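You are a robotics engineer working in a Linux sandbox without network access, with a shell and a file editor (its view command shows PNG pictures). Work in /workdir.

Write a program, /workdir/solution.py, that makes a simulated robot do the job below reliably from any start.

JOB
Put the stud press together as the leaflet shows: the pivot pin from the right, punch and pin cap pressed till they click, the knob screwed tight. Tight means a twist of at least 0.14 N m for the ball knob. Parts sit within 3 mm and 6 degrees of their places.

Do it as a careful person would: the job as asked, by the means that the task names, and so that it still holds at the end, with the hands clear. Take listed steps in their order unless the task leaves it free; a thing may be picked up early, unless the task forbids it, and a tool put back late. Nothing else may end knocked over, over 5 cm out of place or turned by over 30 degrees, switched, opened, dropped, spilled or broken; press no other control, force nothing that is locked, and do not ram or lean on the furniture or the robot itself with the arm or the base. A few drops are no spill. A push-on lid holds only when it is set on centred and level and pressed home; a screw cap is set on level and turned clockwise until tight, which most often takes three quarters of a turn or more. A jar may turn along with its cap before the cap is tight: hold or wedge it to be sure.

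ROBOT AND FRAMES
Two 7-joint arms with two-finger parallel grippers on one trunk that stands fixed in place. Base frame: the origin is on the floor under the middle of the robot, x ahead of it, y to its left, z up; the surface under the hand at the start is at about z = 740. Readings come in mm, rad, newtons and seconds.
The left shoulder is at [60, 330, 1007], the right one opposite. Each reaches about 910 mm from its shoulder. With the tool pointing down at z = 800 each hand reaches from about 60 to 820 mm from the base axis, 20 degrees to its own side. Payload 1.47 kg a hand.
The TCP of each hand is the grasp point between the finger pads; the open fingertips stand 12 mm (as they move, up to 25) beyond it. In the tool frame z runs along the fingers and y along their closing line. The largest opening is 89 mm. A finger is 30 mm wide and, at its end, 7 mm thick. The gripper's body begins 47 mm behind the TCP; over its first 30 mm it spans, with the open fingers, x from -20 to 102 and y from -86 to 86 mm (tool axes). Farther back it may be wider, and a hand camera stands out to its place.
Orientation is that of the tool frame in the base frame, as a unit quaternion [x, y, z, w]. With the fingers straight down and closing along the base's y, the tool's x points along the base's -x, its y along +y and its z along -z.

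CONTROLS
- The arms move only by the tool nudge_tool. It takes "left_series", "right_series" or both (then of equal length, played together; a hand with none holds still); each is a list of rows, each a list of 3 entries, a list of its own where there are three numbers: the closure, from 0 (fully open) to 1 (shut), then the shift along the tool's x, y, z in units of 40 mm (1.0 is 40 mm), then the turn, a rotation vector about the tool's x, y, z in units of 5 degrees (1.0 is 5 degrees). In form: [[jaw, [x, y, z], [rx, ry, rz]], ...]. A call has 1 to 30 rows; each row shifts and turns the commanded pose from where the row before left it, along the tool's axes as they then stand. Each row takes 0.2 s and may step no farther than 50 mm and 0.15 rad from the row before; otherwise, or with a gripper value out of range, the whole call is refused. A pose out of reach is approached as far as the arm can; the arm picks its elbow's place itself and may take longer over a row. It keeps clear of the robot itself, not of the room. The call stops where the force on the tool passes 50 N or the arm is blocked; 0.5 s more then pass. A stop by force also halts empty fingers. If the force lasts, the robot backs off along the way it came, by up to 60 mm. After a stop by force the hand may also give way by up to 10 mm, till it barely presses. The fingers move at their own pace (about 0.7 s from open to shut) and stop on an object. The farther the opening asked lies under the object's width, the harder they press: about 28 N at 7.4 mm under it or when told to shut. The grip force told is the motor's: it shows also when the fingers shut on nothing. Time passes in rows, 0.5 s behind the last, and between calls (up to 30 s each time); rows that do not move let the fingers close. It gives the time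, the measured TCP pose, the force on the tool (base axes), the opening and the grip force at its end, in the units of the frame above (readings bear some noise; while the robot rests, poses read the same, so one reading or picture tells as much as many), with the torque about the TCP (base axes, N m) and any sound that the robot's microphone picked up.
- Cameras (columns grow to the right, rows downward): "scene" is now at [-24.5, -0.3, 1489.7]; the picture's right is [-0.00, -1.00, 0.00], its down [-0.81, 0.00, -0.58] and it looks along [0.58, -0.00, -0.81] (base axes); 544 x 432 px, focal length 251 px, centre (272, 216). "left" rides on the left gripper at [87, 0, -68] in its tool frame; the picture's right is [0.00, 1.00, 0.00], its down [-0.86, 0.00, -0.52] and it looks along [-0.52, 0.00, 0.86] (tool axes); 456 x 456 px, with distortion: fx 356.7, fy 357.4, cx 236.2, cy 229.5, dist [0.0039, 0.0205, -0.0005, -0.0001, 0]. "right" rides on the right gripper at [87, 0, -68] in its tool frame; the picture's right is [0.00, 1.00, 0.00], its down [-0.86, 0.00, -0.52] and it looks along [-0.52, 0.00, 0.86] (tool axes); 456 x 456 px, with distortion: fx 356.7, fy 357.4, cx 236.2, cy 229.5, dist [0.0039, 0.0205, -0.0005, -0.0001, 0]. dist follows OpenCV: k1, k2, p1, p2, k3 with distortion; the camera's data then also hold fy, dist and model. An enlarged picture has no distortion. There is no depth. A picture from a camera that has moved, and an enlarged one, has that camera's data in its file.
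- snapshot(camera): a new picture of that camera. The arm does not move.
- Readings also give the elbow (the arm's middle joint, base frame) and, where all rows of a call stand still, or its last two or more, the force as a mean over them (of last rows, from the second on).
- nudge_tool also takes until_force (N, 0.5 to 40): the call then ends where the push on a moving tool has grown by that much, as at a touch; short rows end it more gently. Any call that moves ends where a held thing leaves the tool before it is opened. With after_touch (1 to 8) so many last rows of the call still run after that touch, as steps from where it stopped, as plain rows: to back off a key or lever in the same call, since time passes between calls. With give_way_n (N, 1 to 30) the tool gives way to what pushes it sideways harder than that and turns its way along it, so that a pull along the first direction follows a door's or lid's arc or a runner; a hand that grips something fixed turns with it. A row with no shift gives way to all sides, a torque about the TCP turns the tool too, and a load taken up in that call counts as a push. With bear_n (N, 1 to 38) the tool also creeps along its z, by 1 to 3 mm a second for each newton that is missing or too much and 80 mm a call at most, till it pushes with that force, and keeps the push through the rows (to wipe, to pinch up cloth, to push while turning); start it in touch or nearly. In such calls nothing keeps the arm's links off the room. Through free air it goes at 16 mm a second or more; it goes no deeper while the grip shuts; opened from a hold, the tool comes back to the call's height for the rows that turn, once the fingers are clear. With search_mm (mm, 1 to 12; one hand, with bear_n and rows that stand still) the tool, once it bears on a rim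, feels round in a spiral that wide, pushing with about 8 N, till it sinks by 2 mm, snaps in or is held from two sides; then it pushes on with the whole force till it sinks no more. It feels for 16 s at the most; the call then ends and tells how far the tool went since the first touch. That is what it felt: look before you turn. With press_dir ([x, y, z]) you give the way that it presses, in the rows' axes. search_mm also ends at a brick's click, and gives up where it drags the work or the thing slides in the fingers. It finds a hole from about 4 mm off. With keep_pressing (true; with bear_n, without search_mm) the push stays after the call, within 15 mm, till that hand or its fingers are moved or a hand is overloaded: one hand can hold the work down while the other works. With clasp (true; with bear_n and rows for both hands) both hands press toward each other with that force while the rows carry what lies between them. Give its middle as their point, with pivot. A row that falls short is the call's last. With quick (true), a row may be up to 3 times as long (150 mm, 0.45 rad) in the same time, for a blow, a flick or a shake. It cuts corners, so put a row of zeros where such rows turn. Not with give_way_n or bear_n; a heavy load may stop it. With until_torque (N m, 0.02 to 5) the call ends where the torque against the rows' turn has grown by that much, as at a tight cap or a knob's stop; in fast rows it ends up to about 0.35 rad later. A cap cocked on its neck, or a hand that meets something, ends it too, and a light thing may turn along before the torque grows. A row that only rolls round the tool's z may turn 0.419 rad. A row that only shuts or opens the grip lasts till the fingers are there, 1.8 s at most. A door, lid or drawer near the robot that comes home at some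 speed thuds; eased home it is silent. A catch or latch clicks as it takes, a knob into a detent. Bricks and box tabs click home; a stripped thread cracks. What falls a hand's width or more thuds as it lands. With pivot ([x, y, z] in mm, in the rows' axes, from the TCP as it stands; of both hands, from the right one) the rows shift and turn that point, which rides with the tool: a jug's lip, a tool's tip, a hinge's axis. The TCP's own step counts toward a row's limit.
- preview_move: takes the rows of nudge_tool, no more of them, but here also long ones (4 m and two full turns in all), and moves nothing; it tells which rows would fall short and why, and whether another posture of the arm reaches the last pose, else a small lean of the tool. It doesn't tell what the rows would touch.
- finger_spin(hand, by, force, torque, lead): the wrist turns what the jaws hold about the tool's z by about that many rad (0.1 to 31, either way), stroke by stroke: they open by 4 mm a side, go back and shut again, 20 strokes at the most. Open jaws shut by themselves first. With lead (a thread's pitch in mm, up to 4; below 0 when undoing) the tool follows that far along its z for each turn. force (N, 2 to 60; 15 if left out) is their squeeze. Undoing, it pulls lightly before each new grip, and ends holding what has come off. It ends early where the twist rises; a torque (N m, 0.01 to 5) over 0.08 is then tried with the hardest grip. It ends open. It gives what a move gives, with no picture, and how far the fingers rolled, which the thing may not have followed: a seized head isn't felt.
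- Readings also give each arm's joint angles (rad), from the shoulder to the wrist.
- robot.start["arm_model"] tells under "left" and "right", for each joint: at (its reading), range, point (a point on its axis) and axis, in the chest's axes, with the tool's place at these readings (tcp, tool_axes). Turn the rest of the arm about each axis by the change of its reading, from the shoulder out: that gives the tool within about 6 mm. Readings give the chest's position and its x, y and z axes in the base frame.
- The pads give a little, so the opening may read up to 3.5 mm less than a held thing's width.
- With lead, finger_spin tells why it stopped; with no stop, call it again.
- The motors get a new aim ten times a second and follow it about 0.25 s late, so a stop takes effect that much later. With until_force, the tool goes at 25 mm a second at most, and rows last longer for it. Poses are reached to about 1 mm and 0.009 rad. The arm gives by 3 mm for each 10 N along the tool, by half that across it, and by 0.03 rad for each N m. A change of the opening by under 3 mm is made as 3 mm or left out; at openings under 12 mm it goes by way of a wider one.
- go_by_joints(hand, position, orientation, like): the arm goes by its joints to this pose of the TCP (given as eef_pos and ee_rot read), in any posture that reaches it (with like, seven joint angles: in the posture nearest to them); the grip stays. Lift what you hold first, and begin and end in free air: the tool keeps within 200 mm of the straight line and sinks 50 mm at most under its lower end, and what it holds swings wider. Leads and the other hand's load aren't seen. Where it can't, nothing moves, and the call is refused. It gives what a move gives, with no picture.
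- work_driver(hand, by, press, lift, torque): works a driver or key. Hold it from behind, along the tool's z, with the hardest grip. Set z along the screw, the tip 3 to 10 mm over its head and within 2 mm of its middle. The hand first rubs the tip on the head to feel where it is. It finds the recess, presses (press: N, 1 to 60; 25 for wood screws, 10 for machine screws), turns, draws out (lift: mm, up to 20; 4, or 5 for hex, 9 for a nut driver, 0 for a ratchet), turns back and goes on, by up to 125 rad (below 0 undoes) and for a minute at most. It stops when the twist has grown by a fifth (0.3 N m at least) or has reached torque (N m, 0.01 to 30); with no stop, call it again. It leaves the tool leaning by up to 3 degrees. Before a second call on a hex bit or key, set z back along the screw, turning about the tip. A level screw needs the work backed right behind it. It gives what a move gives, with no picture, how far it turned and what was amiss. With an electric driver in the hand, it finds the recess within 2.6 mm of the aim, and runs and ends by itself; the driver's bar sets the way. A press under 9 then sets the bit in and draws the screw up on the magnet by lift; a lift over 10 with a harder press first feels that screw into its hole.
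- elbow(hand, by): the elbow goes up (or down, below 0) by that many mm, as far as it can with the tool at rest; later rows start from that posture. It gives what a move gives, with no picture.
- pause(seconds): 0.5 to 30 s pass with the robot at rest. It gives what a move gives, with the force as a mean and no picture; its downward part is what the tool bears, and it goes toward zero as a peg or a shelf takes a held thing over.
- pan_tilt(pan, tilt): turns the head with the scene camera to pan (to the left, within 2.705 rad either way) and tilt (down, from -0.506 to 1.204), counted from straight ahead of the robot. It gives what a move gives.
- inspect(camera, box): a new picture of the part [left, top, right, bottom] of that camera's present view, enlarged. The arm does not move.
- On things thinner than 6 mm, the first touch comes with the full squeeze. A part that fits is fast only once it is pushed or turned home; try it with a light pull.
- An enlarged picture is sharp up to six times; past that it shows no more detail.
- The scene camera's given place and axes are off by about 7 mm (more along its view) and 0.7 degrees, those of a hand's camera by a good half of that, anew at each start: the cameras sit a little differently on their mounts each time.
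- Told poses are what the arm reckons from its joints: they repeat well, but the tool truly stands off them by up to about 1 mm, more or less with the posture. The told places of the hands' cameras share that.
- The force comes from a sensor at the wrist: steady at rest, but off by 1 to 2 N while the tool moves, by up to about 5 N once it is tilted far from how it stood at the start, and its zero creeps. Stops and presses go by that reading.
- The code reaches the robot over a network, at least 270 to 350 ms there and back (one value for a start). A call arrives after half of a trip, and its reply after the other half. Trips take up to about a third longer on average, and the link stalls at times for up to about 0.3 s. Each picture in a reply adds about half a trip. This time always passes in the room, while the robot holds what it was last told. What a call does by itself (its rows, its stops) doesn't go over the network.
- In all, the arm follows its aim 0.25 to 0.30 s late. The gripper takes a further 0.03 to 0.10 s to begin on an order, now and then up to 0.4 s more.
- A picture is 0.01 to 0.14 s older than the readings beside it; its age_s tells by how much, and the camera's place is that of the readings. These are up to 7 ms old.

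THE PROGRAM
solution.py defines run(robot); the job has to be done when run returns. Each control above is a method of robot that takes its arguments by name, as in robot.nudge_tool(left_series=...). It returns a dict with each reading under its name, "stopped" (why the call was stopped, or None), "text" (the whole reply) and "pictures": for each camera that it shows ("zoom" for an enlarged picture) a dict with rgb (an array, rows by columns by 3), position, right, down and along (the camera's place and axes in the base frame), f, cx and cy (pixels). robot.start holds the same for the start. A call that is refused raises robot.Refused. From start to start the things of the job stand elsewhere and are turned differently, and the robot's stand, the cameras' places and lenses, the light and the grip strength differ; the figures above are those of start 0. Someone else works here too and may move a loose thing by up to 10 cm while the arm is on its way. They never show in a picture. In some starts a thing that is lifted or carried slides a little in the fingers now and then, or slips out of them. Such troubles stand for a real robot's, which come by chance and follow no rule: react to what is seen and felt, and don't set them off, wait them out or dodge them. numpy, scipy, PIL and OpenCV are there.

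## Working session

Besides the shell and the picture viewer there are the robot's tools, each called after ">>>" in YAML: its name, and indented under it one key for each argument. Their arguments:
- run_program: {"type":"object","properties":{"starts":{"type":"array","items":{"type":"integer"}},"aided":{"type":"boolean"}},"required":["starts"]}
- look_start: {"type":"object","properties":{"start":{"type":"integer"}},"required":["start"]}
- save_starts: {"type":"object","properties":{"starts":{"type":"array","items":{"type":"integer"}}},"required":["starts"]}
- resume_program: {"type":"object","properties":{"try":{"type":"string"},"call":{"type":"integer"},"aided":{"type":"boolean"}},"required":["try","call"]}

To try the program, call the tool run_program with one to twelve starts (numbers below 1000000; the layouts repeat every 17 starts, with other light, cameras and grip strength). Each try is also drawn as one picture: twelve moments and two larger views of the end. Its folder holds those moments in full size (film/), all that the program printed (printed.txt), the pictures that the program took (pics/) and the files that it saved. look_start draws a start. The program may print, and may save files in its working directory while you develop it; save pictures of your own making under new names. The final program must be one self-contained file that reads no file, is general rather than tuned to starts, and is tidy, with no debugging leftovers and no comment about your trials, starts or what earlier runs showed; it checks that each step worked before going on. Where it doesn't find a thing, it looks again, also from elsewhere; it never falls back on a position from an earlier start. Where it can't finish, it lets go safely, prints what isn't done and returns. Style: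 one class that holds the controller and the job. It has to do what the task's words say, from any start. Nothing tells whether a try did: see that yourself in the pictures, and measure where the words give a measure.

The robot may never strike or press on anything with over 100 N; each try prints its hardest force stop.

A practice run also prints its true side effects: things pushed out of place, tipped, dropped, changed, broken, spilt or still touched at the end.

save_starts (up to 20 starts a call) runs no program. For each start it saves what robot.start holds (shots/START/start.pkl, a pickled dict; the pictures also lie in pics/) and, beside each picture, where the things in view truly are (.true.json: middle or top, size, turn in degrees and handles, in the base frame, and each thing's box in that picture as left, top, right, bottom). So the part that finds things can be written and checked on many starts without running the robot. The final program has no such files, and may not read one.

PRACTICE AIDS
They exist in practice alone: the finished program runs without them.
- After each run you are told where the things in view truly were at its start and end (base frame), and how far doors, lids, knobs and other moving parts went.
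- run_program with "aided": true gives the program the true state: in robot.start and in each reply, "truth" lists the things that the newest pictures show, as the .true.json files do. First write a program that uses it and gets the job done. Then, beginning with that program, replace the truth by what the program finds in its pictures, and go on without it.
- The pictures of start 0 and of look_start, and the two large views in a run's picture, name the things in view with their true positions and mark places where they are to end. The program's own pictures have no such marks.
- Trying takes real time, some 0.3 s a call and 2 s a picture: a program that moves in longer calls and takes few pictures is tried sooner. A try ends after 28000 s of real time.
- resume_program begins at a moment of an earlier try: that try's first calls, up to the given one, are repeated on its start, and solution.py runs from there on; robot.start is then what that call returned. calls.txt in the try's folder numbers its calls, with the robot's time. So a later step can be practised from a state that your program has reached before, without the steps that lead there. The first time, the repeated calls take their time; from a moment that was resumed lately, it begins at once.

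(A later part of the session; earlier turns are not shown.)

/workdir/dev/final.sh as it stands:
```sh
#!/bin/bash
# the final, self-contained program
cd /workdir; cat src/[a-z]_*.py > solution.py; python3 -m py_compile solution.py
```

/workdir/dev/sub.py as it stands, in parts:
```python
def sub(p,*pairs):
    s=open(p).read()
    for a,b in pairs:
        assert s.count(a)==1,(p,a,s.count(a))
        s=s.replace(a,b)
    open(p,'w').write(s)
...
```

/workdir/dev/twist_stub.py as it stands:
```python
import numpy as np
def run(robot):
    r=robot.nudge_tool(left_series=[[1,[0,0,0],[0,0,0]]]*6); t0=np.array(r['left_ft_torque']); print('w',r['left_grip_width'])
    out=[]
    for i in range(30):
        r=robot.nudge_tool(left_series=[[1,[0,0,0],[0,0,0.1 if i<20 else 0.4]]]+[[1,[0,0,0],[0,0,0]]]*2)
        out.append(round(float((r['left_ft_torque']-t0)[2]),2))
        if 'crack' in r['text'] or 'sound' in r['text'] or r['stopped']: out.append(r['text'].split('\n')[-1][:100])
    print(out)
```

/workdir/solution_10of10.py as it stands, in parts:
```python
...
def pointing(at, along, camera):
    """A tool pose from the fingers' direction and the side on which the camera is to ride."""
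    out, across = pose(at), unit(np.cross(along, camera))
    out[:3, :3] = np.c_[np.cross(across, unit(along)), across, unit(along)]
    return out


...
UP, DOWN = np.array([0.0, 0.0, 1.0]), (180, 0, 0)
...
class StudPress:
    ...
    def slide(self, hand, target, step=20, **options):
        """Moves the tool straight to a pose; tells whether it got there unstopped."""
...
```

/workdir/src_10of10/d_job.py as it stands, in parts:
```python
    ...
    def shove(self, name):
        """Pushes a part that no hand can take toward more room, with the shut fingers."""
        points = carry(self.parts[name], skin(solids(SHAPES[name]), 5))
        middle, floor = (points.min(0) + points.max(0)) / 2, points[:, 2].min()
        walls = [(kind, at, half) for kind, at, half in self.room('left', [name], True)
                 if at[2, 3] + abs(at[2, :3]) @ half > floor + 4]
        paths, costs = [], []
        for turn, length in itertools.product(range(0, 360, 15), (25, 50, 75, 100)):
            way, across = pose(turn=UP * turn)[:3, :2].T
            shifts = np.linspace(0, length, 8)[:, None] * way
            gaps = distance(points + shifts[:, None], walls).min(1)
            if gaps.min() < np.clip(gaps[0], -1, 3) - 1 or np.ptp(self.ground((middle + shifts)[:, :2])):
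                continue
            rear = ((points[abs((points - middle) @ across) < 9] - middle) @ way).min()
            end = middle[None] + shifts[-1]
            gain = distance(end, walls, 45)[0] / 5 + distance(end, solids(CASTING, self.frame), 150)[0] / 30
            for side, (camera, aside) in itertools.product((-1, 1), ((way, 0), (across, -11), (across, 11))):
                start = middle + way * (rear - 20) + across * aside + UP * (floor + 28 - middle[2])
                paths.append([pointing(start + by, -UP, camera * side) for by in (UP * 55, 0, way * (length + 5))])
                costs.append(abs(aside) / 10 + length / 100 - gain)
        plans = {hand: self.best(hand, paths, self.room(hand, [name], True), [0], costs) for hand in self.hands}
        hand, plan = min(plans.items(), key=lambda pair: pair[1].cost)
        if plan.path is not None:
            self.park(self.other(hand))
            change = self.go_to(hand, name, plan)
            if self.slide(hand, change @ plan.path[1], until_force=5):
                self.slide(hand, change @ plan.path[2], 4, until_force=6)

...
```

```bash
cd /workdir && sed -n 331,600p src/d_job.py; cat src/z_run.py
```

```text
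        """Whether what a hand holds stands a light pull."""
        start = self.tool(hand)
        free = self.slide(hand, pose(way * 6) @ start, 1, until_force=3)
        self.slide(hand, start, 2)
        return not free

    def together(self, *rows):
        """Moves both hands at once through rows of {hand: shift}."""
        self.aim.clear()
        self.call('nudge_tool', **{
            hand + '_series': [[self.jaw[hand], (row[hand] @ self.tool(hand)[:3, :3] / 40).tolist(), [0, 0, 0]]
                               for row in rows] for hand in self.hands})

    def touch(self, hand, name):
        """Sets the shut fingertips on a part's head and takes the part as far home as it goes freely."""
        short = max((self.goals[name] - self.parts[name])[:3, 3] @ self.goals[name][:3, 2], 0)
        plan = self.insist(self.plan_pick, hand, name, grasp(0, 0, fingertip(0) - SHAPES[name][0][2][0, 0]), 0)
        self.open_to(hand, 0)
        self.travel(hand, plan.path[0], plan.posture)
        self.slide(hand, plan.path[-1] @ pose((0, 0, -8)))
        self.slide(hand, plan.path[-1] @ pose((0, 0, short + 3)), 1.5, until_force=2.5)

    # ------------------------------------------------------------ the leaflet's steps

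    def drop_in(self, name):
        """Sets the die, the spring or the ram into its place from above."""
        hand = self.fetch(name, self.hands)
        self.present(name)
        self.seat(name, slack=12 if name == 'ram' else 1.5, pitch=0.6)  # the ram's weight takes it home
        self.let_go(hand)
        self.check(name)

    def fit_punch(self, name):
        """One hand holds the punch under the lifted ram, the other sets the ram down on it, and both push."""
        if self.holder(name):  # a push in vain leaves it too deep between the pads
            self.pass_over(self.holder(name), STEM_GRIPS[name])
        hand = self.fetch(name, self.hands)
        helper = self.other(hand)
        self.present(name, (30,))
        self.pick(helper, 'ram', *HEAD_GRIPS['ram'][0])
        outside, raised, clicks = self.tool(hand), pose(UP * 19) @ self.tool(helper), self.clicks
        try:
            self.slide(helper, raised, 8)
            if not (self.slide(hand, self.tool_for(name, HOVER[name]), 6, until_force=6)
                    and self.push_in(helper, self.tool_for('ram', -HOVER[name]), -UP, 4, 3.5)):
                raise RuntimeError("the punch doesn't enter the ram")
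            # Pushed slowly the punch would slide in the pads, so the push is a brisk one with a run-up.
            self.together({hand: UP * -2, helper: UP * 7})
            self.together({hand: UP * 24, helper: UP * -30}, {hand: UP * -22, helper: UP * 18})
            if self.clicks == clicks:
                raise RuntimeError("the punch doesn't click")
            self.fast.add(name)
            self.let_go(hand, 30)
        except RuntimeError:
            self.slide(helper, raised, 8)
            self.slide(hand, outside)
            raise
        finally:
            if helper in self.held:
                self.slide(helper, self.tool_for('ram', -1), 4, until_force=4)
                self.let_go(helper)
            self.parts['ram'] = self.goals['ram']
        self.check(name)

    def fit_lever(self, name):
        """The left hand slides the lever lengthwise into the fork and holds it while the right one sets the pin."""
        if self.plan_pick('right', 'pin', *HEAD_GRIPS['pin'][0]).path is None:  # it goes back into its socket first
            for hand in list(self.held):
                self.lay_down(hand)
            self.lay_down(self.fetch('pin', ['right']))
        hand, focus = self.fetch(name, ['left']), ((20, 0, 0), 60)
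        self.present(name, focus=focus)
        for shift in (-33, 0, 30), (-33, 0, 3):
            self.slide(hand, pose(shift) @ self.tool_for(name, 0), 10)
        self.measure(name, self.plain, (1.5, 0.5, 1.5), (0.5, 2.5, 0.5), focus)
        if not self.push_in(hand, pose((-2.5, 0, 3)) @ self.tool_for(name, 0), self.frame[:3, 0], 2.5, 2.5, 0.4):
            raise RuntimeError("the lever doesn't go into the fork")
        for _ in range(3):
            self.measure(name, self.plain, (0.5, 0.3, 1), (0.5, 2, 0.3), focus)
            self.slide(hand, self.tool_for(name, 0), 1)
            self.fetch('pin', ['right'])
            self.present('pin', (4, 0))
            self.feel_depth('pin')
            if (self.push_in('right', self.tool_for('pin', 0), self.frame[:3, 1], 2.5, 1.5, 0.35, (hand, 12, 26, 34))
                    and self.resists(hand, -self.frame[:3, 0])):
                break
            self.slide('right', self.tool_for('pin', HOVER['pin'] + 20), 5)
        else:
            raise RuntimeError("the pin doesn't go in")
        self.fast.add(name)
        self.let_go('right')
        self.let_go(hand)
        self.check('pin', 5)
        self.check(name)

    def fit_cap(self, name):
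        """The left hand sets the cap on the pin's tip; then the fingertips of both hands squeeze the two."""
        placed = not self.holder(name) and self.sits(name, 4)
        if not placed:
            self.fetch(name, ['left'])
            self.present(name)
        self.touch('right', 'pin')
        if not placed:
            self.seat(name, 3, 3)
            self.let_go('left')
        self.touch('left', name)
        clicks, ways = self.clicks, {'left': -self.frame[:3, 1], 'right': self.frame[:3, 1]}
        rest = {hand: self.force(hand) for hand in ways}
        for push in range(6, 37, 5):
            self.together({hand: way * 0.45 * (push - (rest[hand] - self.force(hand)) @ way)  # 0.45 mm for each N
                           for hand, way in ways.items()})
            if self.clicks > clicks:
                break
        self.together(*[{hand: way * -15 for hand, way in ways.items()}] * 4)
        if self.clicks == clicks:
            raise RuntimeError("the cap doesn't click")
        self.fast.update([name, 'pin'])
        self.check(name)
        self.check('pin')

    def fit_knob(self, name):
        """Spins the knob down its stud, tries its twist, and leaves the lever in the middle of its play."""
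        if not self.holder(name) and norm((self.place(name) - self.goals[name])[:3, 3]) < 40:
            self.grip_again(name)
        else:
            self.fetch(name, self.hands)
            self.present(name)
            self.seat(name, 3, 10)
        hand = self.holder(name)
        self.park(self.other(hand))
        self.held.pop(hand)
        self.parts[name] = self.goals[name]
        aside = carry(inv(self.frame), self.goals[name][:3, 3])[1]
        self.goals[name] = pose(self.frame[:3, 1] * -aside) @ self.goals[name]
        ball = realigned(self.tool(hand), self.goals[name] @ inv(grasp(0, 0, 14, -22)))
        for _ in range(10):
            stop = self.call('finger_spin', hand=hand, by=8, force=20, torque=TWIST, lead=1.25)['stopped']
            self.aim[hand], self.jaw[hand] = None, 1 - self.width(hand) / 89
            self.slide(hand, self.unwound(hand, ball), 2)
            twist = self.twist(hand) if stop else 0
            if twist > TWIST - 0.03:
                break
        else:
            raise RuntimeError("the knob doesn't get tight")
        print(f'The knob stands a twist of {twist:.2f} N m.')
        self.fast.add(name)
        self.slide(hand, self.tool(hand) @ pose((0, 0, -50)))
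        self.check(name)

    def grip_again(self, name):
        """Takes hold of a part that is on its place but not yet fast."""
        way = self.easiest(name, self.fitting_grips(name, self.hands))
        if not way:
            self.lose(name, f'no hand can take the {name}')
        self.pick(way[0], name, *way[1])

    def unwound(self, hand, target):
        """A tool pose or its half turn, whichever leaves the wrist's last joint nearer the middle of its range."""
        joints, tool = self.joints(hand), self.tool(hand)
        axis = self.forward(hand, joints[None])[2][0, 6]
        targets = np.array([target, target @ pose(turn=UP * 180)])
        rolls = Rotation.from_matrix(targets[:, :3, :3] @ tool[:3, :3].T).as_rotvec() @ axis
        return targets[abs(joints[6] + rolls).argmin()]

    def twist(self, hand):
        """The torque that the knob stands when the fingers try to turn it on."""
        self.open_to(hand, 0)
        rest = np.array(self.stay(hand, 3)[hand + '_ft_torque'])
        for _ in range(24):
            self.nudge(hand, [[1, [0, 0, 0], [0, 0, 0.1]]] + [[1, [0, 0, 0], [0, 0, 0]]] * 2)
            torque = (self.read[hand + '_ft_torque'] - rest)[2]
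            if torque > TWIST:
                break
        self.open_to(hand, 48)
        return torque

    # ------------------------------------------------------------ the job

    def back_off(self, hand):
        """Takes a hand away from where a step went wrong; a part that is stuck in the press stays there."""
        if hand not in self.held:
            if self.jaw[hand] == 1:
                self.open_to(hand, self.width(hand) + SPARE)
            self.slide(hand, self.tool(hand) @ pose((0, 0, -45)), until_force=12)
            return
        name = self.held[hand][0]
        way, off = self.goals[name][:3, 2], self.place(name)[:3, 3] - self.goals[name][:3, 3]
        if norm(off) < HOVER[name] + 10:
            out = pose(way * -(HOVER[name] + 10 + off @ way)) @ self.tool(hand)
            if not self.slide(hand, out, 4, until_force=8):
                self.let_go(hand)

    def recover(self):
        """Backs both hands off, the one that came last first."""
        for hand in self.latest, self.other(self.latest):
            if not self.safely(self.back_off, hand):  # a part has slipped meanwhile
                self.safely(self.back_off, hand)

    def prepare(self, name):
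        """Looks where the press stands now, and frees the hands of all but this part."""
        self.clear()
        self.follow_frame()
        for hand in [hand for hand in self.held if self.held[hand][0] != name]:
            self.survey()
            self.lay_down(hand)
            self.clear()

    def is_in(self, name):
        """Whether a part has got into its place in an earlier attempt."""
        if name in self.fast:
            self.fast.remove(name)  # if the next check fails too, the part has to be looked for
            return True
        self.survey()
        return (name not in ('cap', 'knob') and not self.held and self.sits(name)
                and (name != 'lever' or self.sits('pin', 28)))

    def take_step(self, name):
        """Fits one part; one that is already in its place is only checked."""
        steps = {'die': self.drop_in, 'spring': self.drop_in, 'ram': self.drop_in, 'punch': self.fit_punch,
                 'lever': self.fit_lever, 'cap': self.fit_cap, 'knob': self.fit_knob}
        if self.is_in(name):
            self.check(name)
        else:
            steps[name](name)
        self.done += ['lever', 'pin'] if name == 'lever' else [name]

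    def assemble(self):
        """Takes the leaflet's steps in their order, each again where it fails."""
        failures, doubted = collections.Counter(), None
        while len(self.done) < len(SHAPES):
            name = next(name for name in SHAPES if name not in self.done) if self.ready else 'press'
            try:
                if name == 'press':
                    self.set_up()
                    continue
                self.prepare(name)
                if doubted:
                    part, doubted = doubted, None
                    self.check(part, 5)
                else:
                    self.take_step(name)
            except self.troubles as trouble:
                print(f'At the {name}: {trouble}.')
                failures[name] += 1
                doubted = 'spring' if name == 'ram' and 'spring' in self.done else None
                self.recover()
                if failures[name] > 7:
                    return

    def safely(self, action, *arguments):
        """Does some clearing up, as far as it goes; tells whether all went well."""
        try:
            action(*arguments)
        except self.troubles as trouble:
            print(f'While clearing up: {trouble}.')
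            return False
        return True

    def run(self):
        """Does the job, leaves the hands empty and clear, and tells the outcome."""
        self.assemble()
        self.searching = False
        for hand in list(self.held):
            self.safely(self.lay_down, hand)
        self.safely(self.clear)
        missing = [name for name in SHAPES if name not in self.done]
        print(f"Not fitted: {', '.join(missing)}." if missing else 'The stud press is put together.')


def run(robot):
    StudPress(robot).run()
```

```bash
cd /workdir && sed -n 452,475p runs/054_start1010/calls.txt | cut -c1-220 && cat runs/054_start1010/printed.txt && cp dev/twist_stub.py solution.py
```

```text
452 742.6 s go_by_joints
453 781.0 s finger_spin
454 785.8 s nudge_tool
455 816.0 s finger_spin
456 820.9 s nudge_tool
457 851.6 s finger_spin
458 856.4 s nudge_tool
459 886.4 s finger_spin
460 891.2 s nudge_tool
461 918.1 s finger_spin
462 922.3 s nudge_tool
463 923.7 s nudge_tool
464 925.1 s nudge_tool
465 926.5 s nudge_tool
466 928.0 s nudge_tool
467 929.4 s nudge_tool
468 930.6 s nudge_tool
469 932.0 s nudge_tool
470 932.3 s inspect
471 932.7 s inspect
472 933.2 s inspect
473 936.0 s go_by_joints
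474 937.9 s go_by_joints
475 939.8 s go_by_joints
The knob stands a twist of 0.24 N m.
The stud press is put together.
```

>>> resume_program:
  try: "054_start1010"
  call: 462
  aided: true

```text
start 1010: the program ran to its end; ended at 967 s after 31 calls; force stops 0; side effects: press knob is still touched; picture: runs/058_start1010/film.png
truly, at the start (base frame, mm): cup die middle [500.0, -185.0, 791.0], turned -90.0 degrees; return spring middle [555.0, 217.0, 762.0], turned 111.0 degrees; press ram middle [653.0, 240.0, 797.0], turned -101.0 degrees; press lever middle [527.0, -105.0, 765.0], turned -90.0 degrees; pivot pin middle [610.0, -185.0, 777.0], turned 90.0 degrees; stud punch middle [555.0, -185.0, 792.0], turned -90.0 degrees; pin cap middle [389.0, 232.0, 756.0], turned 138.0 degrees; ball knob middle [483.0, 167.0, 768.0], turned -109.0 degrees; press frame middle [530.0, 10.0, 857.0], turned -90.0 degrees; press board middle [525.0, 10.0, 765.0], turned -90.0 degrees; yellow t-shirt middle [460.0, -377.0, 766.0], its own corners (two of the hem, then the upper outer ends) [[516.0, -332.0, 760.0], [514.0, -364.0, 745.0], [457.0, -349.0, 745.0], [514.0, -481.0, 745.0]], the middle of its top edge [426.0, -393.0, 748.0], 23% lying open; shirt tray middle [570.0, -385.0, 760.0], turned -90.0 degrees; red t-shirt middle [686.0, -377.0, 767.0], its own corners (two of the hem, then the upper outer ends) [[775.0, -358.0, 746.0], [704.0, -299.0, 759.0], [630.0, -290.0, 755.0], [721.0, -479.0, 745.0]], the middle of its top edge [578.0, -345.0, 758.0], 24% lying open; folded teal t-shirt middle [535.0, 386.0, 770.0], turned -89.0 degrees
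truly, at the end (base frame, mm): return spring middle [521.0, 7.0, 920.0], turned 83.0 degrees; press ram middle [521.0, 7.0, 895.0], turned -32.0 degrees; press lever middle [476.0, 8.0, 958.0], turned -91.0 degrees; pivot pin middle [559.0, 5.0, 954.0], turned 0.0 degrees; pin cap middle [559.0, 29.0, 954.0], turned 0.0 degrees; ball knob middle [394.0, 9.0, 980.0], turned -156.0 degrees; press frame middle [531.0, 7.0, 857.0], turned -89.0 degrees; press board middle [525.0, 10.0, 765.0], turned -90.0 degrees; yellow t-shirt middle [460.0, -377.0, 766.0], its own corners (two of the hem, then the upper outer ends) [[516.0, -332.0, 760.0], [514.0, -364.0, 745.0], [457.0, -349.0, 745.0], [514.0, -481.0, 745.0]], the middle of its top edge [426.0, -393.0, 748.0], 23% lying open; shirt tray middle [570.0, -385.0, 760.0], turned -90.0 degrees
w 33.5
[0.13, 0.14, 0.24, 0.21, 0.19, 0.2, 0.24, 0.2, 0.21, 0.2, 0.2, 0.19, 0.2, 0.29, 0.45, 0.53, 0.51, 0.54, 0.57, 0.53, 0.51, 0.46, 0.46, 0.33, 0.39, 0.51, 0.62, 0.65, 0.79, 0.72]
```

```bash
cd /workdir && cp solution_10of10.py solution.py && cat dev/sub.py && cat dev/kinslip.py | head -80 && cat dev/e23.py && cat dev/e8.py
```

```text
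def sub(p,*pairs):
    s=open(p).read()
    for a,b in pairs:
        assert s.count(a)==1,(p,a,s.count(a))
        s=s.replace(a,b)
    open(p,'w').write(s)
def between(p,a,b):
    s=open(p).read(); i=s.index(a); return s[i:s.index(b,i)]
# slips at random moments (logic test):  kinslip.py seed[,seed] secs [steps]
import os,io,contextlib,traceback
exec(open('/workdir/dev/kinsim.py').read().split("V=False")[0])
class Done(Exception): pass
class Slip(Kin):
    armed=0; fallen=None
    def land(s,name,xy):
        r=s.dice
        for _ in range(5000):
            a,d=r.uniform(0,6.3),r.uniform(0,130); spot=xy+d*np.array([np.cos(a),np.sin(a)])
            if not(-215<spot[0]<220 and -250<spot[1]<260): xy=xy*0.99; continue
            rests=s.resting(name,spot[None],[r.uniform(0,360)]); k=r.integers(len(rests)); at=rests[k].astype(float)
            if name=='ram' and LOOKS[name][3][k] in(65,45,180): continue
            P=carry(at,skin(solids(SHAPES[name]),4)); old=s.parts.pop(name,None)
            obst=[t for t in s.fixtures() if t[2][1]<200]+solids(NEIGHBOURS+s.leaflet)
            if old is not None: s.parts[name]=old
            if distance(P,obst).min()>float(os.environ.get('GAP',2)) and distance(P,solids(BOARD)).min()>-0.6: break
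        s.fallen[name]=s.settled(name,at); s.picks.append(f'[{name} {LOOKS[name][3][k]} {spot.round().astype(int).tolist()}]')
    def call(s,c,**k):
        r=super().call(c,**k)
        for h in list(s.held):
            name=s.held[h][0]
            if s.armed and s.want.get(h) and c in('go_by_joints','nudge_tool') and name not in s.done and norm((s.place(name)-s.goals[name])[:3,3])>25 and s.place(name)[2,3]>40 and sum(bool(w) for x,w in s.want.items() if x not in s.held)==0 and s.dice.random()<s.p:
                s.armed-=1; s.want={**s.want,h:0}; s.read[h+'_grip_width']=0; s.land(name,s.place(name)[:2,3]); r['stopped']='left the tool'
        return r
    def let_go(s,h,back=50):
        name=s.held[h][0]; at=s.place(name); taken=s.want.get(s.other(h)) and s.other(h) not in s.held
        low=carry(at,skin(solids(SHAPES[name]),6)); aloft=(low[:,2]-s.ground(low[:,:2])).min()>8
        super().let_go(h,back)
        if not taken and (aloft and not s.sits(name,5) or name=='lever' and aloft and not s.sits('pin',28)): s.picks.append('!DROP!'); s.land(name,at[:2,3])
    def measure(s,name,*a,**k): return np.zeros(1) if name in s.fallen else np.ones(1)
    def check(s,name,short=0):
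        if name in s.fallen: s.parts.pop(name,None); raise RuntimeError(f"the {name} isn't in its place")
        s.parts[name]=s.goals[name]
    def lose(s,name,t):
        if name in s.parts and name not in s.fallen: s.fallen[name]=s.parts[name]
        StudPress.lose(s,name,t)
    def survey(s):
        for n in list(s.fallen):
            if n not in s.parts:
                if not s.holder(n): s.parts[n]=s.fallen[n]
                del s.fallen[n]
        assert len(s.parts)+len(s.held)==8,(s.parts.keys(),s.held.keys())
    def take_step(s,name):
        StudPress.take_step(s,name)
        if name==s.last: raise Done
Kin=Slip
def case(seed,names):
    rng=np.random.default_rng(seed); ORDER=[n for n in SHAPES if n!='pin']; n=rng.integers(17); name=rng.choice(names or ORDER)
    s=kin(n); s.fallen={}; s.dice=rng; s.last=name; s.armed=int(rng.integers(1,4)); s.p={'lever':0.07,'punch':0.04,'ram':0.07}.get(name,0.15)
    for k in list(SHAPES)[:list(SHAPES).index(name)]: s.parts[k]=GOALS[k]; s.done.append(k)
    s.info=f'{seed} {name} L{n}'; return s
if __name__=='__main__':
    todo=[int(x) for x in sys.argv[1].split(',') if x]; seed=todo[0]; t0=time.time()
    while time.time()-t0<float(sys.argv[2]):
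        if ',' in sys.argv[1]:
            if not todo: break
            seed=todo.pop(0)
        s=case(seed,sys.argv[3:]); seed+=1; t=time.time(); o=io.StringIO()
        try:
            with contextlib.redirect_stdout(o): s.assemble(); r='FAIL'
        except Done: r='ok'
        except Exception: r='CRASH'; traceback.print_exc()
        msg=[l.strip().split(': ')[-1] for l in o.getvalue().split('\n') if l and 'slipped' not in l and 'stands a' not in l]
        print(r,s.info,''.join(s.picks)[:170],round(time.time()-t),dict(collections.Counter(msg)) or '',flush=True)
class Drop(Dev):
    """practice: some parts are let fall once on their way, over the board"""
    todo=None
    def swing(self,hand,posture,target=None,splits=3):
        name=self.held.get(hand,[None])[0]
        if name in self.todo and splits==3 and posture is not PARKED:
            q=self.joints(hand); way=np.linspace(q,posture,21); P=(self.forward(hand,way)[0]@self.held[hand][1])[:,:3,3]
            ok=[k for k in range(2,21) if -120<P[k,0]<110 and 75<abs(P[k,1])<(165 if P[k,1]<0 else 215) and P[k,2]<260]
            if ok:
                self.todo.remove(name); k=ok[min(len(ok)-1,int(self.dice.integers(5)))]
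                super().swing(hand,way[k]); w=self.width(hand); self.open_to(hand,w+10); self.held.pop(hand)
                log('DROPPED',name,P[k].round()); self.stay(hand,3); self.open_to(hand,0)
                raise RuntimeError(f'the {name} slipped out')
        return super().swing(hand,posture,target,splits)
def run(robot):
    s=Drop(robot); k=int(abs(robot.start['pictures']['scene']['position'][0])*100); s.dice=np.random.default_rng(k)
    s.todo=['pin']+list(s.dice.choice(['die','spring','ram','punch','lever','cap','knob'],2,replace=False,p=np.array([1,1,1,1,2,1,1])/8)); log('TO DROP',s.todo)
    if 'truth' in robot.start: s.S0=s.true_station()
    s.run()
def run(robot):
    s=Dev(robot)
    if 'truth' in robot.start: s.S0=s.true_station()
    s.run()
```

```bash
cd /workdir && cat runs/056_start106/printed.txt; ls runs/056_start106 | head -30; grep -n -i "shove\|push" runs/056_start106/log.txt | head; ls dev
```

```text
M01_frame.jpg
M02_lever.jpg
M03_knob.jpg
M04_cap.jpg
M05_ram.jpg
M06_spring.jpg
M07_die.jpg
M08_die.jpg
M09_die.jpg
M10_die.jpg
M11_frame.jpg
M12_spring.jpg
M13_spring.jpg
M14_spring.jpg
M15_spring.jpg
M16_frame.jpg
M17_ram.jpg
M18_ram.jpg
M19_ram.jpg
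M20_ram.jpg
M21_ram.jpg
M22_frame.jpg
M23_punch.jpg
M24_punch.jpg
M25_punch.jpg
M26_punch.jpg
M27_punch.jpg
M28_frame.jpg
M29_lever.jpg
M30_frame.jpg
ba.py
build.sh
devbase.py
diag.py
e1.py
e10.py
e11.py
e12.py
e13.py
e14.py
e2.py
e20.py
e21.py
e22.py
e23.py
e3.py
e4.py
e5.py
e6.py
e7.py
e8.py
e9.py
endpics.py
fake.py
final.sh
fit1.py
fit2.py
fit3.py
kin.py
kinmove.py
kinrand.py
kinsim.py
kinslip.py
l.sh
last.sh
layouts.pkl
lib.py
meas.py
mklay.py
mont.py
offl.py
pinstat.py
pm.py
replay.py
state.py
steps.py
sub.py
sum.sh
twist_stub.py
vis0.py
x1.npy
```

```bash
cd /workdir && ls runs/056_start106 | grep -v jpg; cat runs/056_start106/log.txt | cut -c1-200 | grep -n -i "At the\|DROP\|frame" | head -40; cat dev/kinsim.py
```

```text
calls.txt
film
film.png
log.txt
pics
printed.txt
s_cap.pkl
s_die.pkl
s_knob.pkl
s_lever.pkl
s_punch.pkl
s_ram.pkl
s_spring.pkl
solution.py
1:TO DROP ['pin', np.str_('cap'), np.str_('lever')]
60:  M1 frame s at [-0.2, -0.1, 0.0] ax [-0.0, 0.0, 1.0] d [-0.2, -0.1, 0.0] 0.0 r-f 0.0 ev [0.73] sh  ('true', [10.0, 0.0, 108.0], 0)
119:  M11 frame s at [-0.1, -0.0, 0.0] ax [-0.0, -0.0, 1.0] d [0.0, 0.0, 0.0] 0.0 r-f 0.0 ev [0.76] sh  ('true', [10.0, 0.0, 108.0], 0)
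160:  M16 frame s at [-0.2, -0.0, 0.0] ax [0.0, -0.0, 1.0] d [-0.0, 0.0, -0.0] 0.0 r-f 0.0 ev [0.79] sh  ('true', [10.0, 0.0, 108.0], 0)
220:  M22 frame s at [-0.1, -0.0, 0.0] ax [0.0, -0.0, 1.0] d [0.0, 0.0, 0.0] 0.0 r-f 0.0 ev [0.76] sh  ('true', [10.0, 0.0, 108.0], 0)
310:  M28 frame s at [-0.8, -1.2, -0.0] ax [-0.0, 0.0, 1.0] d [-0.6, -1.0, -0.0] 0.0 r-f 0.0 ev [0.82] sh  ('true', [9.0, -1.0, 108.0], 0)
327:DROPPED lever [89.0, -118.0, 93.0]
332:  M30 frame s at [-1.2, -6.6, -0.0] ax [-0.0, -0.0, 1.0] d [-0.5, -4.9, 0.0] 0.0 r-f 0.0 ev [1.0] sh  ('true', [9.0, -1.0, 108.0], 0)
333:At the lever: the lever slipped out.
340:  M31 frame s at [-0.7, -1.1, -0.0] ax [-0.0, 0.0, 1.0] d [0.5, 5.0, -0.0] 0.0 r-f 0.0 ev [0.83] sh  ('true', [9.0, -1.0, 108.0], 0)
438:DROPPED pin [-30.0, -127.0, 139.0]
443:  M39 frame s at [-0.7, -1.1, -0.0] ax [-0.0, 0.0, 1.0] d [0.0, 0.1, 0.0] 0.0 r-f 0.0 ev [0.8] sh  ('true', [9.0, -1.0, 108.0], 0)
444:At the lever: the pin slipped out.
457:  M40 frame s at [-0.7, -1.2, -0.0] ax [-0.0, 0.0, 1.0] d [-0.0, -0.1, 0.0] 0.0 r-f 0.0 ev [0.79] sh  ('true', [9.0, -1.0, 108.0], 0)
533:At the lever: the lever is no longer where it was.
538:  M46 frame s at [-0.8, -1.1, -0.0] ax [-0.0, 0.0, 1.0] d [-0.0, 0.0, -0.0] 0.0 r-f 0.0 ev [0.82] sh  ('true', [9.0, -1.0, 108.0], 0)
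585:At the lever: no hand can take the lever.
592:  M49 frame s at [-0.7, -1.2, -0.0] ax [-0.0, 0.0, 1.0] d [0.0, -0.1, 0.0] 0.0 r-f 0.0 ev [0.81] sh  ('true', [9.0, -1.0, 108.0], 0)
730:  M61 frame s at [-0.7, -0.9, -0.0] ax [-0.0, 0.0, 1.0] d [0.1, 0.3, -0.0] 0.0 r-f 0.0 ev [0.8] sh  ('true', [9.0, -1.0, 108.0], 0)
743:DROPPED cap [-103.0, 93.0, 186.0]
749:  M63 frame s at [-0.7, -0.9, -0.0] ax [-0.0, 0.0, 1.0] d [0.0, 0.0, 0.0] 0.0 r-f 0.0 ev [0.83] sh  ('true', [9.0, -1.0, 108.0], 0)
750:At the cap: the cap slipped out.
756:  M64 frame s at [-0.6, -1.0, -0.0] ax [-0.0, 0.0, 1.0] d [0.0, -0.0, 0.0] 0.0 r-f 0.0 ev [0.83] sh  ('true', [9.0, -1.0, 108.0], 0)
805:At the cap: no hand can take the cap.
814:  M67 frame s at [-0.7, -0.9, -0.0] ax [-0.0, 0.0, 1.0] d [-0.1, 0.1, 0.0] 0.0 r-f 0.0 ev [0.82] sh  ('true', [9.0, -1.0, 108.0], 0)
869:At the cap: no hand can take the cap.
878:  M70 frame s at [-0.6, -1.0, -0.0] ax [-0.0, 0.0, 1.0] d [0.1, -0.1, -0.0] 0.0 r-f 0.0 ev [0.84] sh  ('true', [9.0, -1.0, 108.0], 0)
925:At the cap: no hand can take the cap.
932:  M73 frame s at [3.3, -9.4, -0.0] ax [-0.0, 0.0, 1.0] d [3.7, -7.1, -0.0] 0.0 r-f 0.0 ev [0.79] sh  ('true', [13.0, -8.0, 108.0], 0)
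1035:  M80 frame s at [3.4, -9.2, -0.0] ax [-0.0, 0.0, 1.0] d [0.1, 0.2, -0.0] 0.0 r-f 0.0 ev [0.83] sh  ('true', [13.0, -8.0, 108.0], 0)
import sys,time
exec(open('/workdir/dev/offl.py').read())
class Kin(StudPress):
    """kinematics only; vision is perfect"""
    def setq(s,h,q,T=None):
        T=s.station[h]@(s.forward(h,q[None])[0][0] if T is None else T)
        s.read[h+'_joint angles']=q.tolist(); s.read[h+'_eef_pos']=T[:3,3].tolist(); s.read[h+'_ee_rot']=Rotation.from_matrix(T[:3,:3]).as_quat().tolist()
    def ik(s,h,T,q):
        lim=s.limits; s.limits=lambda h: np.transpose(s.robot.start['arm_model'][h]['range'])+np.array([[0.05],[-0.05]])
        q2,e=s.inverse(h,T[None],q[None],25); del s.limits
        if e[0]==0: print('   IK MISS',h,T[:3,3].round()); 
        return q2[0]
    def call(s,c,**k):
        s.n=getattr(s,'n',0)+1; stop=None
        if c=='go_by_joints':
            h=k['hand']; T=np.eye(4); T[:3,:3]=Rotation.from_quat(k['orientation']).as_matrix(); T[:3,3]=k['position']; T=inv(s.station[h])@T
            s.setq(h,s.ik(h,T,np.array(k['like'])),T)
        elif c=='nudge_tool':
            for h in s.hands:
                for jaw,d,r in k.get(h+'_series',[]):
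                    T=s.tool(h)@pose(np.array(d)*40,np.array(r)*5); s.setq(h,s.ik(h,T,s.joints(h)),T)
                    s.read[h+'_grip_width']=max(89*(1-jaw),s.want.get(h,0))
            if 'left_series' in k and 'right_series' in k: s.clicks+=1
        elif c=='finger_spin': stop='twist'
        return dict(stopped=stop,text='')
    want={}
    def pick(s,h,name,grip,width):
        i=[i for i,g in enumerate(HEAD_GRIPS[name]+STEM_GRIPS.get(name,[])) if g[0] is grip]
        s.picks.append(h[0]+str(i[0])); s.want={**s.want,h:width}; super().pick(h,name,grip,width)
    def lay_down(s,h,p=2):
        n=s.held[h][0]; super().lay_down(h,p)
        if p==2: s.parts[n]=pose(UP*2.5)@s.parts[n]; s.picks.append('v%s'%s.parts[n][:2,3].round().astype(int).tolist())
    def shove(s,name):
        s.log=[]; old=s.slide
        def sl(h,T,*a,**k): s.log.append((s.tool(h),T)); return old(h,T,*a,**k)
        s.slide=sl; super().shove(name); del s.slide
        if s.log: d=(s.log[-1][1]-s.log[-1][0])[:3,3]; d=d-5*unit(d); s.parts[name]=pose(d*(1,1,0))@s.parts[name]; s.picks.append('>%s'%d[:2].round().astype(int).tolist())
    def let_go(s,h,back=50): s.want={**s.want,h:0}; super().let_go(h,back)
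    def force(s,h): return np.zeros(3)
    def twist(s,h): return 1
    def resists(s,h,w): return True
    def slide(s,h,T,step=20,**o):
        if o.get('until_force')==3 and abs(T[2,3]-s.tool(h)[2,3]+90)<0.01: return False
        return super().slide(h,T,step,**o)
    def measure(s,name,*a,**k): return np.ones(1)
    def check(s,name,short=0): s.parts[name]=s.goals[name]
    def survey(s): pass
    def follow_frame(s): pass
    def press_moved(s,h): s.pm=getattr(s,"pm",0)+1; return False
    def lose(s,name,t): raise RuntimeError(t)
    def take_step(s,name): super().take_step(name); s.out.append(f"{name}:{''.join(s.picks)}:{time.time()-s.t:.0f}"); s.t=time.time(); s.picks=[]
    def route(s,h,g,m):
        t=time.time(); w=super().route(h,g,m)
        if time.time()-t>5: print('   slow route',h,len(w),round(time.time()-t,1))
        return w
def kin(n):
    s=Kin(Fake(n)); t=truth(n); c=t['press frame']['centre']; S=s.S0=pose((c[0]-10,c[1],749)); s.station=dict.fromkeys(s.station,S); s.picks=[]; s.out=[]; s.t=time.time()
    s.parts,s.leaflet=pickle.load(open('/workdir/dev/layouts.pkl','rb'))[n]; s.ready=True
    s.parts={k:s.settled(k,v) for k,v in s.parts.items()}
    for h in s.hands: s.open_to(h,89); s.park(h)
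    return s
V=False
if __name__=='__main__':
    for n in map(int,sys.argv[1:]):
        s=kin(n); t0=time.time(); s.assemble(); s.clear()
        print(n,' '.join(s.out),s.n,round(time.time()-t0),flush=True)
```

```bash
cd /workdir && python3 - <<'E'
exec(open('dev/sub.py').read())
sub('src/d_job.py',
("""                paths.append([pointing(start + by, -UP, camera * side) for by in (UP * 55, 0, way * (length + 5))])
""","""                stroke = np.linspace(0, way * (length + 5), 4)
                paths.append([pointing(start + by, -UP, camera * side) for by in (UP * 55, *stroke)])
"""),
("self.slide(hand, change @ plan.path[2], 4, until_force=6)","self.slide(hand, change @ plan.path[-1], 4, until_force=6)"))
E
head -12 dev/offl.py; cat dev/build.sh; (OMP_NUM_THREADS=1 timeout 500 python3 dev/kinslip.py 9000 330 cap knob > /tmp/k1.txt 2>&1 & OMP_NUM_THREADS=1 timeout 500 python3 dev/kinslip.py 9500 330 lever die spring > /tmp/k2.txt 2>&1; wait); cut -c1-260 /tmp/k1.txt /tmp/k2.txt
```

```text
exec(open('/workdir/dev/fake.py').read())
import time
from PIL import Image
np.set_printoptions(precision=2,suppress=True,linewidth=170)
NAMES={'cup die':'die','return spring':'spring','press ram':'ram','stud punch':'punch','press lever':'lever','pivot pin':'pin','pin cap':'cap','ball knob':'knob','stud press leaflet':'leaflet','press frame':'press'}
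def load(n,run='016'):
    st,V,T=pickle.load(open(f'/workdir/runs/{run}_start{n}/views.pkl','rb'))
    r=Fake(0); r.start=st; s=StudPress(r); T={NAMES[k]:v for k,v in T.items() if k in NAMES}
    c=T['press']['centre']; S=s.S0=pose((c[0]-10,c[1],749)); s.T=T
    s.station={k:S for k in ('left','right','scene')}; P=[]
    for cam,told,f,c,rgb,read,_ in V:
        s.read=read
#!/bin/bash
# dev build: sources + dev helpers + given experiment
cd /workdir; cat src/[a-y]_*.py dev/devbase.py "$@" > solution.py; python3 -m py_compile solution.py
ok 9000 cap L11 l0 6 
ok 9001 knob L4 l0[knob 107 [-200, 64]]r5[knob 107 [-156, 113]]>[-26, 97]l5l6l5v[-25, 100]l0 33 {'no hand can take the knob.': 1, 'no free way for the left arm.': 2}
ok 9002 knob L9 r0 3 
ok 9003 knob L16 l0[knob 180 [-42, 209]]l0 5 
ok 9004 knob L13 l0[knob 180 [-127, -3]]l6v[-75, -100]r0 8 
ok 9005 cap L10 l0[cap 180 [91, 87]]l0[cap 90 [-33, 119]]l10 14 
ok 9006 cap L6 l0[cap 180 [54, 68]]l2[cap 180 [39, 75]]l2 15 
ok 9007 knob L14 l0[knob 107 [-31, 152]]l5v[-50, 100]l0 7 
ok 9008 cap L2 l0 6 
ok 9009 cap L14 r13l0[cap 0 [-29, -81]]r13l0[cap 90 [-1, 96]]l10 28 
ok 9010 cap L3 l0 6 
ok 9011 cap L8 l0 6 
ok 9012 knob L1 l0 3 
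ok 9013 knob L4 l0[knob 180 [37, 143]]l0[knob 107 [-179, -30]]r6[knob 107 [-158, -49]]r5v[0, -100]r0 13 
ok 9014 knob L2 l0[knob 180 [-123, 90]]r0[knob 107 [-75, 155]]l5[knob 107 [-214, 198]]r5v[-50, 125]l0 11 
ok 9015 knob L5 l0[knob 180 [-175, -88]]r0 7 
ok 9016 knob L0 l0[knob 180 [-170, -98]]l0 5 
ok 9017 knob L16 l0[knob 107 [-54, 215]]l5v[-50, 100]l0 8 
ok 9018 knob L4 l0[knob 107 [-135, -92]]r5v[-50, 100]l0 10 
ok 9019 knob L16 l0[knob 180 [-191, -17]]l1 6 
ok 9020 cap L10 l0 6 
ok 9021 knob L8 r0[knob 107 [-103, 106]]r5v[-100, 125]r0 7 
FAIL 9022 knob L9 r0[knob 107 [-133, 7]] 15 {'no hand can take the knob.': 7}
ok 9023 knob L14 l0[knob 180 [-57, 169]]l0 5 
ok 9024 knob L11 l0[knob 107 [-98, 123]]>[50, 87]l5v[-50, 100]l0[knob 107 [-186, 37]]l5[knob 180 [-208, 113]]r0 17 {'no hand can take the knob.': 1}
ok 9025 knob L14 l0 3 
ok 9026 cap L8 l0 7 
ok 9027 cap L2 l0 6 
ok 9028 knob L3 r0[knob 107 [-166, 54]]l5v[-75, 100]l0 8 
ok 9029 knob L10 l0[knob 180 [-119, 201]]l0 6 
ok 9030 cap L4 l0 7 
ok 9031 cap L5 l0 7 
ok 9032 knob L9 r0[knob 107 [-175, 57]]>[-37, -65]>[-6, 24]>[0, -25]>[0, -25]>[0, -25]>[0, -25]r5v[-25, -100]r0 29 {'no hand can take the knob.': 6}
ok 9033 cap L4 l0[cap 90 [-164, 198]]l11 11 
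FAIL 9500 spring L0 l3[spring 180 [-170, 7]]l1[spring 180 [-35, 75]] 30 {'no hand can take the spring.': 6}
ok 9501 die L9 r0 3 
ok 9502 die L4 r0 3 
ok 9503 lever L14 l0r0[pin 0 [-69, -140]]v[-108, -100]l5r0[pin 100 [-4, -131]]r2l5r0v[90, -195]l0[lever 90 [61, -121]]l7r0 25 
ok 9504 lever L14 l0[lever 90 [-29, -84]]>[72, -19]l6[lever -90 [-73, 94]]>[-50, 0]r8l4r0 16 {'no hand can take the lever.': 2}
ok 9505 lever L6 l0[lever 90 [82, -105]]l6[lever -90 [48, -135]]r9[lever 180 [128, -163]]l4r0 10 
ok 9506 die L5 r0[die 90 [-113, -202]]r2[die 0 [-109, -93]]l7r0[die 120 [-187, -226]]r1 19 
ok 9507 spring L1 r1[spring 180 [-213, 74]]r1 7 
FAIL 9508 die L11 l0[die 120 [-59, -86]]>[24, 6]>[25, 0]>[25, 0]>[25, 0]>[100, 0]r0[die 90 [-121, 67]]>[-6, 24] 24 {'no hand can take the die.': 6}
ok 9509 spring L5 l1[spring 180 [174, 185]]l1 7 
ok 9510 die L7 r0[die 120 [-62, -78]]>[-75, 0]r0 10 {'no hand can take the die.': 1}
ok 9511 lever L4 l0r0 4 
ok 9512 die L14 l0[die 0 [-129, 10]]r7l0[die 120 [45, 221]]l0 11 
ok 9513 spring L8 l1[spring 180 [34, 128]]l1[spring 180 [2, 89]]r1[spring 180 [-56, 107]]l1 14 
ok 9514 spring L8 l1[spring 180 [-58, 89]]l1[spring 180 [-14, 183]]l1 11 
ok 9515 spring L10 l1[spring 180 [28, 99]]l1[spring 180 [-2, 74]]r1[spring 180 [-66, -74]]l1 15 
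ok 9516 lever L12 l0r0[pin 0 [80, -131]]v[108, 200]l5r0v[90, -195]l0r0 15 
ok 9517 lever L1 l0[lever 180 [95, -90]]l1r0[pin 100 [-17, -103]][lever 90 [-7, 164]]l7r0v[90, -195]l6r0 16 
ok 9518 spring L7 l1[spring 180 [25, 99]]l0 9 
ok 9519 die L15 r0[die 90 [1, 97]]r6l7[die 0 [4, 76]]>[-48, 13]l7r0[die 0 [-100, -227]]r7l0 30 {'no hand can take the die.': 1}
ok 9520 die L13 r3[die 120 [-47, -227]]r4[die 120 [-99, 119]]l0[die 120 [-32, 139]]l5r7l0 31 
FAIL 9521 die L9 r0[die 120 [-10, -83]]>[25, 0]>[25, 0]>[100, 0]>[0, -50]r0[die 90 [-8, -80]]>[25, 0]>[-25, 0] 26 {'no hand can take the die.': 6}
```

```bash
cd /workdir && cat dev/fake.py | head -20; mv src src_new && cp -r src_10of10 src && (OMP_NUM_THREADS=1 timeout 300 python3 dev/kinslip.py 9022,9032 250 cap knob > /tmp/k1.txt 2>&1 & OMP_NUM_THREADS=1 timeout 300 python3 dev/kinslip.py 9500,9508,9521 250 lever die spring > /tmp/k2.txt 2>&1; wait); rm -r src; mv src_new src; cut -c1-260 /tmp/k1.txt /tmp/k2.txt
```

```text
import pickle, json, sys, glob, os
import numpy as np
src=''.join(open(f).read() for f in sorted(glob.glob('/workdir/src/[a-y]_*.py')))
exec(compile(src,'src','exec'))
class Fake:
    class Refused(Exception): pass
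    def __init__(s,n):
        s.start=pickle.load(open(f'/workdir/shots/{n}/start.pkl','rb'))
def truth(n):
    out={}
    for f in glob.glob(f'/workdir/shots/{n}/pics/*.true.json'):
        d=json.load(open(f))
        for t in (d if isinstance(d,list) else d.get('things',d.get('truth'))): out[t['name']]=t
    return out
def make(n):
    s=StudPress(Fake(n)); t=truth(n); c=t['press frame']['centre']; S=pose((c[0]-10,c[1],749))
    s.station={'left':S,'right':S,'scene':S}; s.parts=dict(SOCKETS); s.S0=S; s.T=t
    return s
FAIL 9022 knob L9 r0[knob 107 [-133, 7]] 15 {'no hand can take the knob.': 7}
ok 9032 knob L9 r0[knob 107 [-175, 57]]>[-37, -65]>[-6, 24]>[0, -25]>[0, -25]>[0, -25]>[0, -75]r3v[-50, -100]r0 26 {'no hand can take the knob.': 6}
FAIL 9500 spring L0 l3[spring 180 [-170, 7]]l1[spring 180 [-35, 75]] 29 {'no hand can take the spring.': 6}
FAIL 9508 die L11 l0[die 120 [-59, -86]]>[24, 6]>[25, 0]>[25, 0]>[25, 0]>[100, 0]r0[die 90 [-121, 67]]>[87, 50] 24 {'no hand can take the die.': 6}
FAIL 9521 die L9 r0[die 120 [-10, -83]]>[25, 0]>[25, 0]>[100, 0]>[0, -50]r0[die 90 [-8, -80]]>[25, 0]>[-25, 0] 24 {'no hand can take the die.': 6}
```

```bash
cd /workdir && dev/final.sh && diff solution.py solution_10of10.py
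```

```text
1408,1409c1408
<                 stroke = np.linspace(0, way * (length + 5), 4)
<                 paths.append([pointing(start + by, -UP, camera * side) for by in (UP * 55, *stroke)])
---
>                 paths.append([pointing(start + by, -UP, camera * side) for by in (UP * 55, 0, way * (length + 5))])
1417c1416
<                 self.slide(hand, change @ plan.path[-1], 4, until_force=6)
---
>                 self.slide(hand, change @ plan.path[2], 4, until_force=6)
```

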